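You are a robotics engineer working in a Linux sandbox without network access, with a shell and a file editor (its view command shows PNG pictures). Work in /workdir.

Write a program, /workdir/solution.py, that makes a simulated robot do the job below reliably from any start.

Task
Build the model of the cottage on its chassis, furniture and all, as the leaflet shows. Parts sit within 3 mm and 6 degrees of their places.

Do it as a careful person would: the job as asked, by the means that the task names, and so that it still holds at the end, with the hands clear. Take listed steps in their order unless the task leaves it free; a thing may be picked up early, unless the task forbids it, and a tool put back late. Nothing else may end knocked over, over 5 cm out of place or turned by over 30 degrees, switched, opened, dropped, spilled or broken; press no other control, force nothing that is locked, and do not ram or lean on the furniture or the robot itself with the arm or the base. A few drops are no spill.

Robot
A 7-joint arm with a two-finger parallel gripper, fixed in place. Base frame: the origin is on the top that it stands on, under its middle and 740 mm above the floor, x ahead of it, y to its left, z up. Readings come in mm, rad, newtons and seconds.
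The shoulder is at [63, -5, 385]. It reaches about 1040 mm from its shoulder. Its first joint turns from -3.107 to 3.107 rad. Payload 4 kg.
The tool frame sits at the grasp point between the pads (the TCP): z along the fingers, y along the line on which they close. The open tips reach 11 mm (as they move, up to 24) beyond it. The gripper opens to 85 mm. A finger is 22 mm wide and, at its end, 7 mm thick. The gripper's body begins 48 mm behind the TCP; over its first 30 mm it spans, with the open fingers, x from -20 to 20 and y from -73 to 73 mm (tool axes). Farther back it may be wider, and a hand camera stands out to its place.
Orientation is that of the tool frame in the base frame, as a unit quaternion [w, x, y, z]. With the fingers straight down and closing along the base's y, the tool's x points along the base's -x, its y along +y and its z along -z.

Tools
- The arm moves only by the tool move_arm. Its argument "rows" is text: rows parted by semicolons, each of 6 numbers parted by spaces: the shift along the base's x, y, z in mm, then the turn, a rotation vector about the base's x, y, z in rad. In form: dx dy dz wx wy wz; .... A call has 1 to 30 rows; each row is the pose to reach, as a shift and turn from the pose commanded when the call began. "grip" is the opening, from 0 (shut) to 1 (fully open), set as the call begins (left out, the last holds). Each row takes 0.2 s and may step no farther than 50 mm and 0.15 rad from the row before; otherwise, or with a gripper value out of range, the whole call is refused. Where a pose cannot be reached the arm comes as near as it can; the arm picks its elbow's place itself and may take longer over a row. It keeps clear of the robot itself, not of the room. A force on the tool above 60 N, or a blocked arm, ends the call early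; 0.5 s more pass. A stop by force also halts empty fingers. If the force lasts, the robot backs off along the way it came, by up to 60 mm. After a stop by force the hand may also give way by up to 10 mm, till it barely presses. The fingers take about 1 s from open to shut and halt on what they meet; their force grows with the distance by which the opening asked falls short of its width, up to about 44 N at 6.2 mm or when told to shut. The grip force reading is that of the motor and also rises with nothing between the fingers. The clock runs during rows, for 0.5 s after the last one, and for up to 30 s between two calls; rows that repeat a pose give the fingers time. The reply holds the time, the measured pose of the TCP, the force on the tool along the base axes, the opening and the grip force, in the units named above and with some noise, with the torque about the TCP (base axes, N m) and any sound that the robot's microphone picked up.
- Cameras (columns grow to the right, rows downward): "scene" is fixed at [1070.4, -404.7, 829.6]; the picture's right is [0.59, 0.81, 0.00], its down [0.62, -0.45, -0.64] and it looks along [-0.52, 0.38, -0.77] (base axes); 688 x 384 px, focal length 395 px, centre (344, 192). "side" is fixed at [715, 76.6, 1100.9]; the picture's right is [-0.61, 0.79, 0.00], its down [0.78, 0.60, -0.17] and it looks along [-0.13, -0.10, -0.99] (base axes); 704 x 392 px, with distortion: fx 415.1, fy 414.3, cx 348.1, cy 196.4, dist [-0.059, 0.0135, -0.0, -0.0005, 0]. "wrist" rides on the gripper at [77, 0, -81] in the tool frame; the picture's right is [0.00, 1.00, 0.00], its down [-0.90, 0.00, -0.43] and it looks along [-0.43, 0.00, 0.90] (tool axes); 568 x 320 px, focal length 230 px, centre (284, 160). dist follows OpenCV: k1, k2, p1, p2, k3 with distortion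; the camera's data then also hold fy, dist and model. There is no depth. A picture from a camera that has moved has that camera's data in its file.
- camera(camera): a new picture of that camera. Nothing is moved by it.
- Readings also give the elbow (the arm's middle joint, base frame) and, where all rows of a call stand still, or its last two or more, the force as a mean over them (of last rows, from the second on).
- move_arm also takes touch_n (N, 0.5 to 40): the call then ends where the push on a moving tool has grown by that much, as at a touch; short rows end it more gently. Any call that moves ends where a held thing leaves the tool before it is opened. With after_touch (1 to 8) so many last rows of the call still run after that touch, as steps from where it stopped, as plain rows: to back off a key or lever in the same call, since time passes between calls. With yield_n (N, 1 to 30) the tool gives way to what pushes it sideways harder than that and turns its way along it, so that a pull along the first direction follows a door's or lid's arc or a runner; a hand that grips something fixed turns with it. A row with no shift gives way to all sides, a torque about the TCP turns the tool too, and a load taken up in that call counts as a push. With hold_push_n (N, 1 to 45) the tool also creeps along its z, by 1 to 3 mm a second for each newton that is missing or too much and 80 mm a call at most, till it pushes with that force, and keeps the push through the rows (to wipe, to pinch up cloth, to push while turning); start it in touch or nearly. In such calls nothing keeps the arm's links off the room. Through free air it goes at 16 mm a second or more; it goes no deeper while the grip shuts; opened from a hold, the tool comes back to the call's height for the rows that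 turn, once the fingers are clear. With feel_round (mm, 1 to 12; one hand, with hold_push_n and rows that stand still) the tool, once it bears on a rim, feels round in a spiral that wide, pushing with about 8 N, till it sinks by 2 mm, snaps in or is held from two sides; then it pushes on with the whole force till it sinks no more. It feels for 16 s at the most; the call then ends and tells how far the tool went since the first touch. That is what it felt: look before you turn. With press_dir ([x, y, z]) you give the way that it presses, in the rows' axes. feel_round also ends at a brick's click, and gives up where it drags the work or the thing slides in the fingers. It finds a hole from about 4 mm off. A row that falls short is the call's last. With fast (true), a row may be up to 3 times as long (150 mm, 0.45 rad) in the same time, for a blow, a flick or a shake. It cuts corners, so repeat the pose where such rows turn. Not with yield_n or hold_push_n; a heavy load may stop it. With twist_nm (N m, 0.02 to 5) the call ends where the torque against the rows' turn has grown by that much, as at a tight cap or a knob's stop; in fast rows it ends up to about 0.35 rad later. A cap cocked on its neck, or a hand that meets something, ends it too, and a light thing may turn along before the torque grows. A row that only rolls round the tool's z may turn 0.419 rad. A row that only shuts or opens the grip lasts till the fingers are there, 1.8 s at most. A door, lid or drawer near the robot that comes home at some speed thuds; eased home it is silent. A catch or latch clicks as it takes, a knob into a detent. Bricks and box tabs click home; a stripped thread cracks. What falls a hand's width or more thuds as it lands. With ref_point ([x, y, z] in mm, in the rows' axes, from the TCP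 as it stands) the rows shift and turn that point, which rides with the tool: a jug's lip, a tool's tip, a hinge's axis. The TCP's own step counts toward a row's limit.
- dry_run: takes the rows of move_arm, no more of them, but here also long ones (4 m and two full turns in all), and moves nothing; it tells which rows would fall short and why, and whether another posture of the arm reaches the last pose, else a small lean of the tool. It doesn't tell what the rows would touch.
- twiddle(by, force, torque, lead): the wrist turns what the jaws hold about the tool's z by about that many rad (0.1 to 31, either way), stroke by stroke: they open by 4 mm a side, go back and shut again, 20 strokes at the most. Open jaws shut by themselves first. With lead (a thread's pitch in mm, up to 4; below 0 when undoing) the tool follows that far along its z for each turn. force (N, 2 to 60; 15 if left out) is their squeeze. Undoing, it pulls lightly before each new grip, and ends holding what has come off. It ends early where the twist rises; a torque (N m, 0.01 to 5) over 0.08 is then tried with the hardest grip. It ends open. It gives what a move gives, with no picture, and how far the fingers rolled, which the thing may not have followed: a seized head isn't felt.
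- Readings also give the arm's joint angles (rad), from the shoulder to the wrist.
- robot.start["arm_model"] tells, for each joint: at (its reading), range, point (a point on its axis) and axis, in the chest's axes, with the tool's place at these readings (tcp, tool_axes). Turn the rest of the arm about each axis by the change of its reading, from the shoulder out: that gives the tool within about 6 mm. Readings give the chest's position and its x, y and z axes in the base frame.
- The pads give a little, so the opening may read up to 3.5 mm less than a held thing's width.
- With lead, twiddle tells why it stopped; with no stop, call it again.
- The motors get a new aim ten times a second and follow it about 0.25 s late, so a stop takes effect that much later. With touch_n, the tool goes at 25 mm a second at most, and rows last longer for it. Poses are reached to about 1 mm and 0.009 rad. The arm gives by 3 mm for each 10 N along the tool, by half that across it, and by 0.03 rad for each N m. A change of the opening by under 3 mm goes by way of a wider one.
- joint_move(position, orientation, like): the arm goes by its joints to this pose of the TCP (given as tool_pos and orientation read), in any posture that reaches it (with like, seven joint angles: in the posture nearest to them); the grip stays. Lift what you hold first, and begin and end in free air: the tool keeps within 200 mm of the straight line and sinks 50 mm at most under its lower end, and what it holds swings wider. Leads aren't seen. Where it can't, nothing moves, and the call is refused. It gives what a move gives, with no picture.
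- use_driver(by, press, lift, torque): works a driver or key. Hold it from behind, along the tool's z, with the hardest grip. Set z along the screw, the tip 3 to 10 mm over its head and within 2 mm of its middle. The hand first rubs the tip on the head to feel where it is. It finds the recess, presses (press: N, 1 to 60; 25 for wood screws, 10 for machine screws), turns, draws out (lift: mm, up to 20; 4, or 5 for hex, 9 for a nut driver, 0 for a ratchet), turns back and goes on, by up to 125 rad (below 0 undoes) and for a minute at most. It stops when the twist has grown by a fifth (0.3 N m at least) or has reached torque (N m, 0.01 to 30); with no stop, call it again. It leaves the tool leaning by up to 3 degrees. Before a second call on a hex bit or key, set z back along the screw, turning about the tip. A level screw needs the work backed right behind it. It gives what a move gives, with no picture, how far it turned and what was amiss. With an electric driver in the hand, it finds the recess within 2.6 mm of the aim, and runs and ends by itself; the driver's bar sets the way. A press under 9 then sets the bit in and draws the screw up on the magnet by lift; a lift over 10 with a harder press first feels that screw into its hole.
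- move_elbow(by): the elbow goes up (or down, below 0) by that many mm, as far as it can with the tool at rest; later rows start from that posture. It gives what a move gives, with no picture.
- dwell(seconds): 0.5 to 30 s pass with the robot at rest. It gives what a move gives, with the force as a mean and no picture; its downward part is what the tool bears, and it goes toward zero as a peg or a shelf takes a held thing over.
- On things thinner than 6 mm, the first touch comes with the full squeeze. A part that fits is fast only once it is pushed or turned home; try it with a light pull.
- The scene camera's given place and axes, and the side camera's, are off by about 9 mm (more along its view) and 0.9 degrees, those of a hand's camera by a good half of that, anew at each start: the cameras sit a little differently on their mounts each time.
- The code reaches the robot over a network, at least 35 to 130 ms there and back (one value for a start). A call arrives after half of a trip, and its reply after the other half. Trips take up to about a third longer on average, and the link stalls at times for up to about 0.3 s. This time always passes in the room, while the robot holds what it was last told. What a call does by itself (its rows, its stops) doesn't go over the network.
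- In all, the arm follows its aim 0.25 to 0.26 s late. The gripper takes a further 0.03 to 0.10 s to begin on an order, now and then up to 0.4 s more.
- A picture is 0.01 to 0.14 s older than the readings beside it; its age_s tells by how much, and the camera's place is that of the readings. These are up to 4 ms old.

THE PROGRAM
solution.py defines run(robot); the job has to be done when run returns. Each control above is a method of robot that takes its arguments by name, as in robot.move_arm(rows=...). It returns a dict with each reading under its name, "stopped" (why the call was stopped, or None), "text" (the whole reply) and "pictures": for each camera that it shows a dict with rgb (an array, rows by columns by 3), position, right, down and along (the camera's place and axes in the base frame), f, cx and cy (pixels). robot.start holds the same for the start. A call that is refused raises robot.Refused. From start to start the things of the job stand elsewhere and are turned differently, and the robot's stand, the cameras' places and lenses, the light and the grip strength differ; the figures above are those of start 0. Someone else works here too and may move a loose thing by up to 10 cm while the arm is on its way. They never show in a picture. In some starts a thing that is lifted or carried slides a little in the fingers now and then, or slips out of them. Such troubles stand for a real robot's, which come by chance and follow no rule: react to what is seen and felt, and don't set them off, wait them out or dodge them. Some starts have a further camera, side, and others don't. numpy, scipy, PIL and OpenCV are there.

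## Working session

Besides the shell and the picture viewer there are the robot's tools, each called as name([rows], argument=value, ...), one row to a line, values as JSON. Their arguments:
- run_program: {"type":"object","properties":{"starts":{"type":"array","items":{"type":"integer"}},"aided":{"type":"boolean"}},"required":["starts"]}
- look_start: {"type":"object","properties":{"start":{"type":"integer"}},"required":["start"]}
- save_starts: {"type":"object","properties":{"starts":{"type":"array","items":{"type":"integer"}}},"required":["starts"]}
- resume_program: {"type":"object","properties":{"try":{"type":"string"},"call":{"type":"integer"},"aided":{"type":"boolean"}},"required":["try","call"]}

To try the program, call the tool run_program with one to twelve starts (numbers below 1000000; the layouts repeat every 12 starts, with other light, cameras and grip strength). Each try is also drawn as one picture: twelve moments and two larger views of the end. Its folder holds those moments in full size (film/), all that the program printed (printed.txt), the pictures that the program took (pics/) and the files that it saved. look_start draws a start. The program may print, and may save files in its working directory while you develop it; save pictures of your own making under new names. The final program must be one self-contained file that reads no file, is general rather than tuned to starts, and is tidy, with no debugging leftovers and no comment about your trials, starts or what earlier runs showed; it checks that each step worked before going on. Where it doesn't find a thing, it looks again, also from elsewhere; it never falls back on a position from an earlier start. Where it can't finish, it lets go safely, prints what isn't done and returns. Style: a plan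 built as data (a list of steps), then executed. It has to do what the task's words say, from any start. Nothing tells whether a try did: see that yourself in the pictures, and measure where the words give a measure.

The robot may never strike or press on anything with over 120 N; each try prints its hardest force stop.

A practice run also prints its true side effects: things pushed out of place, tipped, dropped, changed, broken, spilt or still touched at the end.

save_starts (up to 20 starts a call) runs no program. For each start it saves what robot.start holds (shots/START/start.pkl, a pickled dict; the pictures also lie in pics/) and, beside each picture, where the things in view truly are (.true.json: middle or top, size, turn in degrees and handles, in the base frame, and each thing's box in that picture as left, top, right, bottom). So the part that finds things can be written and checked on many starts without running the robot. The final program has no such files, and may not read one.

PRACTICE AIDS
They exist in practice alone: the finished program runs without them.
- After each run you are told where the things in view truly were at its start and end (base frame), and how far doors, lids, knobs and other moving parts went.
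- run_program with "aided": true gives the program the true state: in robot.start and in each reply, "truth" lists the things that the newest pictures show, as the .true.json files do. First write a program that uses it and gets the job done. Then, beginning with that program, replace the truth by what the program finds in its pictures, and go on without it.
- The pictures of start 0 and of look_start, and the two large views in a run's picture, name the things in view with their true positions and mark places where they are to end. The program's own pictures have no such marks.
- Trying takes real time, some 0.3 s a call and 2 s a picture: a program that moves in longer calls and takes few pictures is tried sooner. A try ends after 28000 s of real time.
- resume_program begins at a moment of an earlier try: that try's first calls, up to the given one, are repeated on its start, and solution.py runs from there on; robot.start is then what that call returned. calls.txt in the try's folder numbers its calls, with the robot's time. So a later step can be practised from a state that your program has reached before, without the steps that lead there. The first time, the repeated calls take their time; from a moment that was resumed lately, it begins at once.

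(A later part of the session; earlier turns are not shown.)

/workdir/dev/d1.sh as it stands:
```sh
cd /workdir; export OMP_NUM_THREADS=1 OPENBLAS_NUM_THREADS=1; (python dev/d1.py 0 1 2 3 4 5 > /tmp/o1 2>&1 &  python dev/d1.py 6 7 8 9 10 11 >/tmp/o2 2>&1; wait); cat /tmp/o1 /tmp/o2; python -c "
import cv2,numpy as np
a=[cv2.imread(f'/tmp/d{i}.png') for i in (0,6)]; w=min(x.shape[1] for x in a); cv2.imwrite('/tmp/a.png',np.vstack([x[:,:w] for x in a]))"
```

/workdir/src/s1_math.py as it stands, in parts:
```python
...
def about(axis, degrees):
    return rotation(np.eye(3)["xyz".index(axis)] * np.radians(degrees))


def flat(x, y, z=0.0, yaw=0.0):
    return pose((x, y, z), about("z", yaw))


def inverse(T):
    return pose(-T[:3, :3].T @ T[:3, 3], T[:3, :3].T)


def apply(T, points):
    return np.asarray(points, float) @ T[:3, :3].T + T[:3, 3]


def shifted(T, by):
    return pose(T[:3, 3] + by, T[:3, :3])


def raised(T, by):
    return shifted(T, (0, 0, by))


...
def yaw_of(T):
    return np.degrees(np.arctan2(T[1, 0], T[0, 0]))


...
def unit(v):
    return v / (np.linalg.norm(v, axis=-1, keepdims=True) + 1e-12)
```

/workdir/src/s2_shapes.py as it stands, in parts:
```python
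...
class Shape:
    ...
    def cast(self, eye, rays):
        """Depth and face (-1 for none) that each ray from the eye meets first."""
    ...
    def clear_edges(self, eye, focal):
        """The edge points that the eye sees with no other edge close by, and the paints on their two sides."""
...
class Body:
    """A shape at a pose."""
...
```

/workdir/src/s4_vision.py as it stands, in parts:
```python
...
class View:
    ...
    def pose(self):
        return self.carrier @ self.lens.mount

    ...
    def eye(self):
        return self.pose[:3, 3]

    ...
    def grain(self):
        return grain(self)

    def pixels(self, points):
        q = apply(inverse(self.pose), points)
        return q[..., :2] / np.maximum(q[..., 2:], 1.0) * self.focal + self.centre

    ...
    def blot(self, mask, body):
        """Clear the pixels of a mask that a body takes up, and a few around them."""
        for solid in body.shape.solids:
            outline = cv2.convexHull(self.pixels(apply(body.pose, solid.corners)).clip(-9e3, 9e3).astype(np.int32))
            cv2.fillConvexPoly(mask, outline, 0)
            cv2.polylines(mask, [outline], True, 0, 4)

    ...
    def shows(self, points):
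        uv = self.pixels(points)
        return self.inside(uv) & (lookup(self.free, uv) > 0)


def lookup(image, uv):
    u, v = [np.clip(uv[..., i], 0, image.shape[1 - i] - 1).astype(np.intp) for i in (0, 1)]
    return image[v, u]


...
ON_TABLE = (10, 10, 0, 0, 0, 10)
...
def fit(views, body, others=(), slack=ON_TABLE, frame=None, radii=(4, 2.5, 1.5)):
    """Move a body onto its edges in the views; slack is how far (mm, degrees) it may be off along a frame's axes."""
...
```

```bash
cd /workdir; cat > src/s5_search.py <<'E'

# ---------------------------------------------------------------- finding things by their paints and outlines

# Middle and spread of each paint in (warmth, greenness, brightness): logarithms, relative to the deck's wood.
PAINTS = {
    "table": ((-1.05, -0.10, -0.75), (0.25, 0.10, 0.40)),
    "wood": ((0.03, 0.01, -0.50), (0.22, 0.10, 1.10)),
    "gravel": ((-0.52, -0.02, -0.60), (0.22, 0.10, 0.90)),
    "hole": ((-0.50, -0.10, -3.20), (1.50, 0.60, 1.40)),
    "white": ((-0.94, -0.08, 0.10), (0.25, 0.10, 0.90)),
    "glazing": ((-1.10, -0.10, -1.60), (0.60, 0.15, 1.60)),
    "counter": ((-0.10, 0.00, -1.50), (0.50, 0.12, 0.70)),
    "blue": ((-2.60, -0.13, -0.85), (0.55, 0.20, 0.80)),
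    "brown": ((0.65, -0.03, -1.70), (0.40, 0.12, 1.10)),
    "orange": ((1.30, 0.09, -1.30), (0.40, 0.13, 1.10)),
    "tile": ((-0.20, -0.30, -2.00), (0.40, 0.11, 1.00)),
    "stone": ((-0.85, -0.08, -1.90), (0.30, 0.10, 0.80)),
    "dark": ((-0.97, -0.13, -2.80), (0.35, 0.14, 1.20)),
    "green": ((-0.60, 0.35, -2.20), (0.50, 0.20, 1.00)),
    "lime": ((-0.88, 0.35, -0.70), (0.25, 0.13, 1.00)),
    "beige": ((-0.37, 0.00, -0.40), (0.22, 0.10, 0.90)),
    "cream": ((-0.45, -0.02, -0.50), (0.30, 0.10, 0.90)),
    "paper": ((-0.80, -0.04, -0.50), (0.16, 0.08, 0.80)),
}
STILL = np.zeros((1, 3))


def tones(light):
    red, green, blue = np.moveaxis(np.log(light + 0.003), -1, 0)
    return np.stack([red - blue, green - (red + blue) / 2, green], -1)


def balance(views, chassis):
    """Set a camera's colour cast from the bare deck of the porch."""
    points = apply(chassis, lattice(30, 10) * (0.5, 1, 0) + (125, 0, DECK))
    seen = [lookup(view.light, view.pixels(points[view.shows(points)])) for view in views]
    views[0].lens.cast = np.median(tones(np.vstack(seen)), axis=0)


def lattice(reach, step, axes=np.eye(3)[:2]):
    ticks = np.arange(-reach, reach + 1e-6, step)
    return np.array(list(itertools.product(ticks, ticks))) @ axes


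class Canvas:
    """A view as evidence for one shape, without the pixels that other bodies take up."""

    def __init__(self, view, shape, others=()):
        self.view = view
        self.names = sorted(set(shape.paints) & set(PAINTS))
        self.layer_of = np.array([self.names.index(paint) if paint in self.names else -1 for paint in shape.paints])
        self.free = view.free.copy()
        for body in others:
            view.blot(self.free, body)
        self.free[[0, -1]] = self.free[:, [0, -1]] = 0

    @functools.cached_property
    def layers(self):
        """For each paint, how much more a pixel is like it than like the table; last, how unlike all of them."""
        tone = tones(self.view.light) - np.float32(self.view.lens.cast)
        table, *likes = [np.exp(-0.5 * (((tone - middle) / spread) ** 2).sum(-1))
                         for middle, spread in np.float32([PAINTS[name] for name in ["table", *self.names]])]
        inner = [2 * like / (like + table + 0.15) - 1 for like in likes]
        return np.stack([*inner, -np.max(inner, axis=0)], -1)

    def samples(self, body, count):
        """Points on the body and just around its outline as this view shows it, with their layers and weights."""
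        view = self.view
        corners = view.pixels(apply(body.pose, body.shape.corners))
        low, high = corners.min(0).clip(-50, view.size), corners.max(0).clip(0, view.size + 50)
        step = max(np.sqrt(np.prod(high - low) / count), 1.0)
        grid = np.stack(np.meshgrid(*[np.arange(a - 2.5 * step, b + 2.5 * step, step) for a, b in zip(low, high)]), -1)
        rays = view.rays(grid.reshape(-1, 2))
        depth, face = body.shape.cast(apply(inverse(body.pose), view.eye), rays @ body.pose[:3, :3])
        layer = self.layer_of[face]
        hit = (face >= 0).reshape(grid.shape[:2]).astype(np.uint8)
        around = (cv2.dilate(hit, np.ones((5, 5), np.uint8)) > hit).ravel()
        layer[around], depth[around] = len(self.names), np.linalg.norm(body.middle - view.eye)
        keep = layer >= 0
        weight = np.bincount(layer[keep])[layer[keep]] ** -0.25
        return view.eye + rays[keep] * depth[keep, None], layer[keep], weight / max(weight.sum(), 1e-9)

    def judge(self, body, shifts, count):
        """The evidence for the body at each shift, and the share of it that this view shows there."""
        points, layer, weight = self.samples(body, count)
        uv = self.view.pixels(points + shifts[:, None]).clip(0, self.view.size - 1).astype(np.intp)
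        free = self.free[uv[..., 1], uv[..., 0]] * weight
        return (self.layers[uv[..., 1], uv[..., 0], layer] * free).sum(1), free.sum(1)


def scan(canvases, shape, poses, shifts=STILL, count=400):
    """Of these poses and shifts, how well the paints agree (-1 to 1) at the best one, and that pose."""
    results = []
    for T in poses:
        evidence, shown = np.sum([canvas.judge(Body(shape, T), shifts, count) for canvas in canvases], axis=0)
        scores = evidence / (shown + 0.3)
        results.append((scores.max(), shifted(T, shifts[scores.argmax()])))
    return max(results, key=lambda result: result[0])


@dataclass
class Area:
    """A rectangle of the table: ranges along the x and y of a pose."""
    frame: np.ndarray
    xs: tuple
    ys: tuple


def grain_at_levels(canvases, frame, size, cell, levels):
    """The views' mean edge directions on level planes, in the cells of a grid that starts at the frame."""
    total = np.zeros((len(levels), size[1], size[0], 3), np.float32)
    for canvas in canvases:
        view = canvas.view
        grain, sharpness = view.grain
        turned = grain * np.complex64(np.exp(-2j * np.radians(yaw_of(frame))))
        layers = np.dstack([turned.real, turned.imag, np.ones_like(sharpness)]) * (sharpness * canvas.free)[..., None]
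        layers = cv2.GaussianBlur(layers, (0, 0), max(0.4 * cell * view.focal / view.eye[2], 0.7))
        lens = np.array([[view.focal, 0, view.centre[0] - 0.5], [0, view.focal, view.centre[1] - 0.5], [0, 0, 1]])
        for plan, z in zip(total, levels):
            to_picture = lens @ (inverse(view.pose) @ raised(frame, z))[:3, [0, 1, 3]] * (cell, cell, 1)
            plan += cv2.warpPerspective(layers, to_picture, size, flags=cv2.INTER_LINEAR | cv2.WARP_INVERSE_MAP)
    return total[..., :2] / (total[..., 2:] + 0.1 * np.percentile(total[..., 2], 90) + 1e-6)


def outlines(canvases, shape, rest, area, symmetry, count):
    """The poses in an area where the edges that a resting shape shows from above best follow those in the views."""
    rest = pose(-apply(rest, shape.middle) * (1, 1, 0)) @ rest
    picked = shape.clear_edges(apply(inverse(rest), (0, 0, 1e5)), 2e5)[0]
    points, tangents = apply(rest, shape.points[picked]), shape.tangents[picked] @ rest[:3, :3].T
    heading = unit(tangents[:, :2]) @ (1, 1j)
    lengthwise = (np.abs(heading.real) > np.abs(heading.imag)).astype(int)
    doubled = -heading ** 2 / np.bincount(lengthwise)[lengthwise] / 2
    radius = np.hypot(points[:, 0], points[:, 1]).max()
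    cell = 1.5 + radius / 30
    tier = np.unique(np.round(points[:, 2] / cell / 1.5), return_inverse=True)[1]
    levels = np.bincount(tier, points[:, 2]) / np.bincount(tier)
    half = int(radius / cell) + 1
    frame = area.frame @ pose((area.xs[0] - half * cell, area.ys[0] - half * cell, 0))
    size = tuple(int((b - a) / cell) + 2 * half + 1 for a, b in (area.xs, area.ys))
    plans = grain_at_levels(canvases, frame, size, cell, levels)
    yaws = np.linspace(0, 360 / symmetry, int(4.5 * radius / cell / symmetry) + 1, endpoint=False)
    scores = []
    for yaw in yaws:
        cells = np.round(points @ about("z", yaw)[:2].T / cell).astype(int) + half
        turned = doubled * np.exp(2j * np.radians(yaw))
        kernels = np.zeros((len(levels), 2 * half + 1, 2 * half + 1, 2), np.float32)
        np.add.at(kernels, (tier, cells[:, 1], cells[:, 0]), np.c_[turned.real, turned.imag])
        scores.append(sum(cv2.matchTemplate(plan, kernel, cv2.TM_CCORR) for plan, kernel in zip(plans, kernels)))
    scores = np.array(scores)
    peaks = np.argwhere(scores == maximum_filter(scores, 5, mode=("wrap", "nearest", "nearest")))
    peaks = peaks[np.argsort(-scores[tuple(peaks.T)], kind="stable")[:count]]
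    return [(scores[k, j, i], frame @ flat((i + half) * cell, (j + half) * cell, 0, yaws[k]) @ rest) for k, j, i in peaks]


@dataclass
class Find:
    """A pose with how well the paints and the edges agree there."""
    pose: np.ndarray
    paints: float
    edges: float

    @property
    def score(self):
        return self.paints + self.edges


def best_views(canvases, middle, count):
    def cost(canvas):
        shown = lookup(canvas.free, canvas.view.pixels(middle + lattice(15, 15))).mean()
        return np.linalg.norm(canvas.view.eye - middle) / canvas.view.focal / (shown + 1e-3)
    ranked = sorted(canvases, key=cost)
    return [canvas for canvas in ranked[:count] if cost(canvas) < 2 * cost(ranked[0])]


def settle(canvases, body, others, slack=ON_TABLE, radii=(4, 2.5, 1.5)):
    """Fit a roughly placed body to its edges, and rate the result."""
    fitted = fit([canvas.view for canvas in canvases], body, others, slack, pose(body.middle), radii)
    return Find(fitted.pose, scan(canvases, body.shape, [fitted.pose])[0], fitted.share)


def search(views, shape, area, others=(), symmetry=1, slack=ON_TABLE, rests=(np.eye(4),)):
    """The best matches for a shape that lies, in one of its resting poses, somewhere in the area."""
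    canvases = [Canvas(view, shape, others) for view in views]
    rough = []
    for rest in rests:
        for score, T in outlines(canvases, shape, rest, area, symmetry, 25):
            near = best_views(canvases, apply(T, shape.middle), 3)
            rough.append((2 * score + scan(near, shape, [T])[0], T, near, score))
    search.rough=rough
    finds = []
    for _, T, near, _ in sorted(rough, key=lambda item: -item[0])[:4]:
        turns = [pose(T[:3, 3], about("z", turn * 80 / shape.radius) @ T[:3, :3]) for turn in range(-2, 3)]
        finds.append(settle(near, Body(shape, scan(near, shape, turns, lattice(4.5, 1.5), 800)[1]), others, slack))
    return sorted(finds, key=lambda find: -find.score)
E
python - <<'E'
s=open('src/s4_vision.py').read()
s=s.replace('''        return grain(self)
''','''        """For each pixel: the doubled direction of a level edge there, as long as it is strong, and the sharpness."""
        smooth = cv2.GaussianBlur(np.log(self.light + 0.02), (0, 0), 0.7)
        gx, gy = cv2.Sobel(smooth, -1, 1, 0) / 8, cv2.Sobel(smooth, -1, 0, 1) / 8
        channel = (gx ** 2 + gy ** 2).argmax(2)[..., None]
        gx, gy = [np.take_along_axis(g, channel, 2)[..., 0] for g in (gx, gy)]
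        x, y = np.meshgrid(*[(np.arange(n) + 0.5 - c) / self.focal for n, c in zip(self.size, self.centre)])
        normal = np.dstack([gx, gy, -gx * x - gy * y]) @ (self.pose[0, :3] + 1j * self.pose[1, :3])
        power = gx ** 2 + gy ** 2
        steepness = (-unit(np.dstack([x, y, np.ones_like(x)])) @ self.pose[2, :3]).clip(0)
        return (np.complex64((normal / (np.abs(normal) + 1e-9)) ** 2 * power / (power + 0.07 ** 2)),
                np.float32((steepness * self.focal / self.eye[2]) ** 2))
''')
open('src/s4_vision.py','w').write(s)
s=open('dev/d1.py').read()
import re
s=re.sub(r"balance\(.*\n","balance(V[:4],H)\n",s)
open('dev/d1.py','w').write(s)
E
bash dev/d1.sh | sed 's/ #[0-9]* [0-9.\/]* post.*window/ ... window/'
```

```text
0: rack 0.51+0.60 (0.4,0.4) #0 0.27/0.17 main r 0.34+0.50 (0.6,0.7) ... window -0.03+0.52 (0.2,0.0) #0 0.23/0.22 kitche 0.00+0.40 (0.2,0.0) #0 0.33/0.24 chimne 0.22+0.65 (0.3,0.0) #0 0.51/0.29 77
1: rack 0.52+0.71 (0.5,0.4) #0 0.27/0.16 main r 0.19+0.59 (0.5,0.6) ... window 0.06+0.68 (0.3,0.3) #0 0.30/0.22 kitche 0.20+0.59 (0.3,0.0) #0 0.40/0.21 chimne 0.25+0.72 (0.4,0.3) #0 0.70/0.22 67
2: rack 0.48+0.71 (0.4,0.4) #0 0.27/0.17 main r 0.24+0.57 (0.7,0.6) ... window 0.06+0.43 (0.3,0.0) #9 0.20/0.23 kitche 0.13+0.55 (0.3,0.3) #0 0.37/0.29 chimne 0.26+0.74 (0.4,0.0) #0 0.54/0.29 68
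3: rack 0.48+0.71 (0.6,0.5) #0 0.28/0.18 main r 0.32+0.58 (0.4,0.8) ... window 0.14+0.64 (0.3,0.4) #0 0.28/0.26 kitche -0.00+0.62 (0.3,0.0) #0 0.36/0.27 chimne 0.25+0.68 (0.6,0.0) #0 0.67/0.27 61
4: rack 0.39+0.76 (0.4,0.3) #0 0.25/0.18 main r 0.43+0.66 (0.6,0.9) ... window 0.12+0.68 (0.3,0.5) #0 0.30/0.22 kitche 0.05+0.52 (0.2,0.0) #0 0.37/0.20 chimne 0.16+0.85 (0.2,0.0) #0 0.59/0.24 65
5: rack 0.37+0.74 (0.5,0.4) #0 0.26/0.18 main r 0.47+0.67 (0.7,0.9) ... window 0.08+0.73 (0.2,0.3) #0 0.29/0.22 kitche 0.07+0.52 (0.3,0.3) #0 0.37/0.19 chimne 0.29+0.75 (0.5,0.0) #0 0.66/0.22 67
6: rack 0.43+0.72 (0.7,0.5) #0 0.22/0.17 main r 0.26+0.74 (0.7,0.5) ... window 0.08+0.64 (0.2,0.3) #1 0.21/0.21 kitche 0.19+0.57 (0.3,0.0) #0 0.43/0.22 chimne 0.27+0.72 (0.6,0.3) #0 0.50/0.23 79
7: rack 0.48+0.75 (0.5,0.5) #0 0.25/0.18 main r BAD 0.25+0.38 (0.5,0.5) ... window 0.10+0.66 (0.2,0.3) #0 0.28/0.19 kitche 0.05+0.61 (0.3,0.0) #0 0.40/0.21 chimne 0.18+0.77 (0.5,0.0) #0 0.65/0.29 67
8: rack 0.48+0.79 (0.6,0.5) #0 0.26/0.16 main r 0.25+0.74 (0.4,0.8) ... window 0.08+0.69 (0.3,0.4) #0 0.22/0.20 kitche 0.08+0.61 (0.4,0.0) #0 0.35/0.23 chimne 0.31+0.86 (0.5,0.0) #0 0.57/0.28 67
9: rack 0.45+0.71 (0.4,0.3) #0 0.25/0.17 main r 0.21+0.61 (0.4,0.4) ... window 0.14+0.56 (0.1,0.4) #1 0.24/0.22 kitche 0.18+0.56 (0.4,0.1) #0 0.46/0.21 chimne 0.19+0.60 (0.5,0.0) #0 0.55/0.27 64
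10: rack 0.56+0.78 (0.5,0.5) #0 0.26/0.17 main r 0.29+0.67 (0.6,0.7) ... window 0.08+0.66 (0.1,0.3) #0 0.24/0.21 kitche 0.03+0.53 (0.4,0.0) #0 0.34/0.22 chimne 0.18+0.76 (0.4,0.0) #0 0.68/0.32 64
11: rack 0.50+0.71 (0.5,0.5) #0 0.25/0.17 main r 0.35+0.65 (0.5,0.5) ... window 0.02+0.69 (0.3,0.3) #0 0.35/0.21 kitche 0.27+0.51 (0.3,0.3) #0 0.45/0.21 chimne 0.18+0.78 (0.4,0.0) #0 0.52/0.26 70
```

View /tmp/a.png

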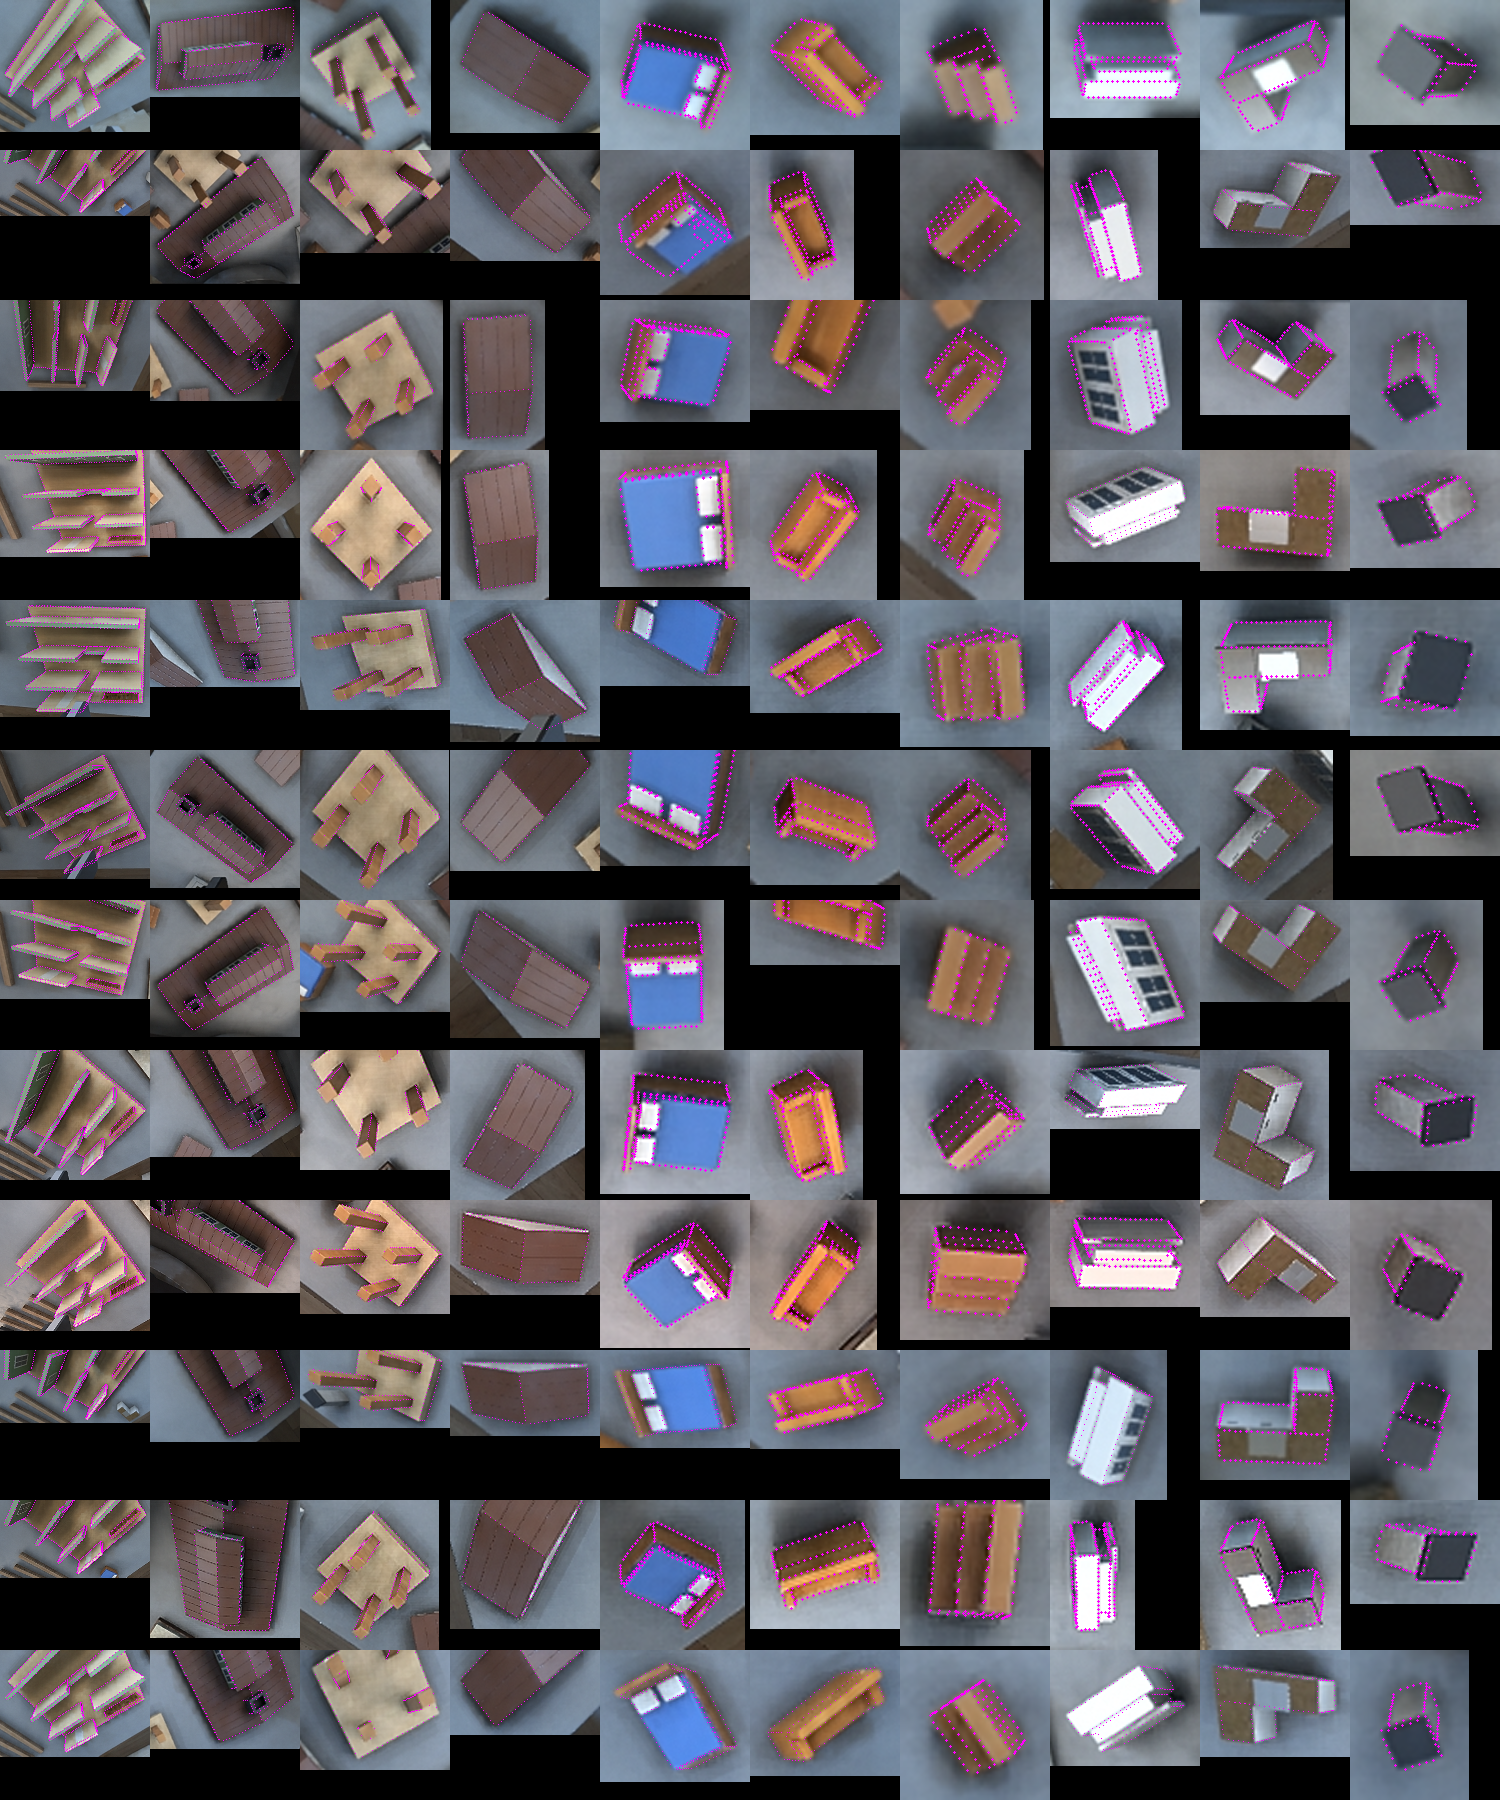

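```bash
cd /workdir; ls; ls src dev runs; wc -l src/*.py dev/*.py
```

```text
dev
pics
runs
shots
solution.py
src
start0
dev:
arm0.py
cal12.pkl
collect.py
d1.py
d1.sh
deck_cam.pkl
deck_mix.pkl
deck_tool.pkl
deckfit.py
deckfit2.py
f1.py
f2.py
f3.py
f4.py
head.py
leaf.py
lib.py
mounts.pkl
poses12.pkl
shapefit.py
t0.py
t1.py
t2.py
util.py
v1.py
v2.py
v3.py
v4.py
v5.py
v6.py
v7.py
v8.py
v9.py

runs:
002_start7
003_start4
004_start4
005_start2
006_start2
007_start3
008_start3
009_start0
009_start1
009_start4
010_start10
010_start11
010_start2
010_start3
010_start5
010_start6
010_start7
010_start8
010_start9

src:
s1_math.py
s2_shapes.py
s3_kit.py
s4_vision.py
s5_search.py
   83 src/s1_math.py
  137 src/s2_shapes.py
  130 src/s3_kit.py
  176 src/s4_vision.py
  194 src/s5_search.py
   90 dev/arm0.py
   53 dev/collect.py
   20 dev/d1.py
   79 dev/deckfit.py
   82 dev/deckfit2.py
    9 dev/f1.py
   15 dev/f2.py
   38 dev/f3.py
   22 dev/f4.py
   65 dev/head.py
    4 dev/leaf.py
   41 dev/lib.py
   79 dev/shapefit.py
    7 dev/t0.py
   14 dev/t1.py
    4 dev/t2.py
   55 dev/util.py
   12 dev/v1.py
   15 dev/v2.py
   24 dev/v3.py
   21 dev/v4.py
   14 dev/v5.py
   14 dev/v6.py
    6 dev/v7.py
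    7 dev/v8.py
   28 dev/v9.py
 1538 total
```

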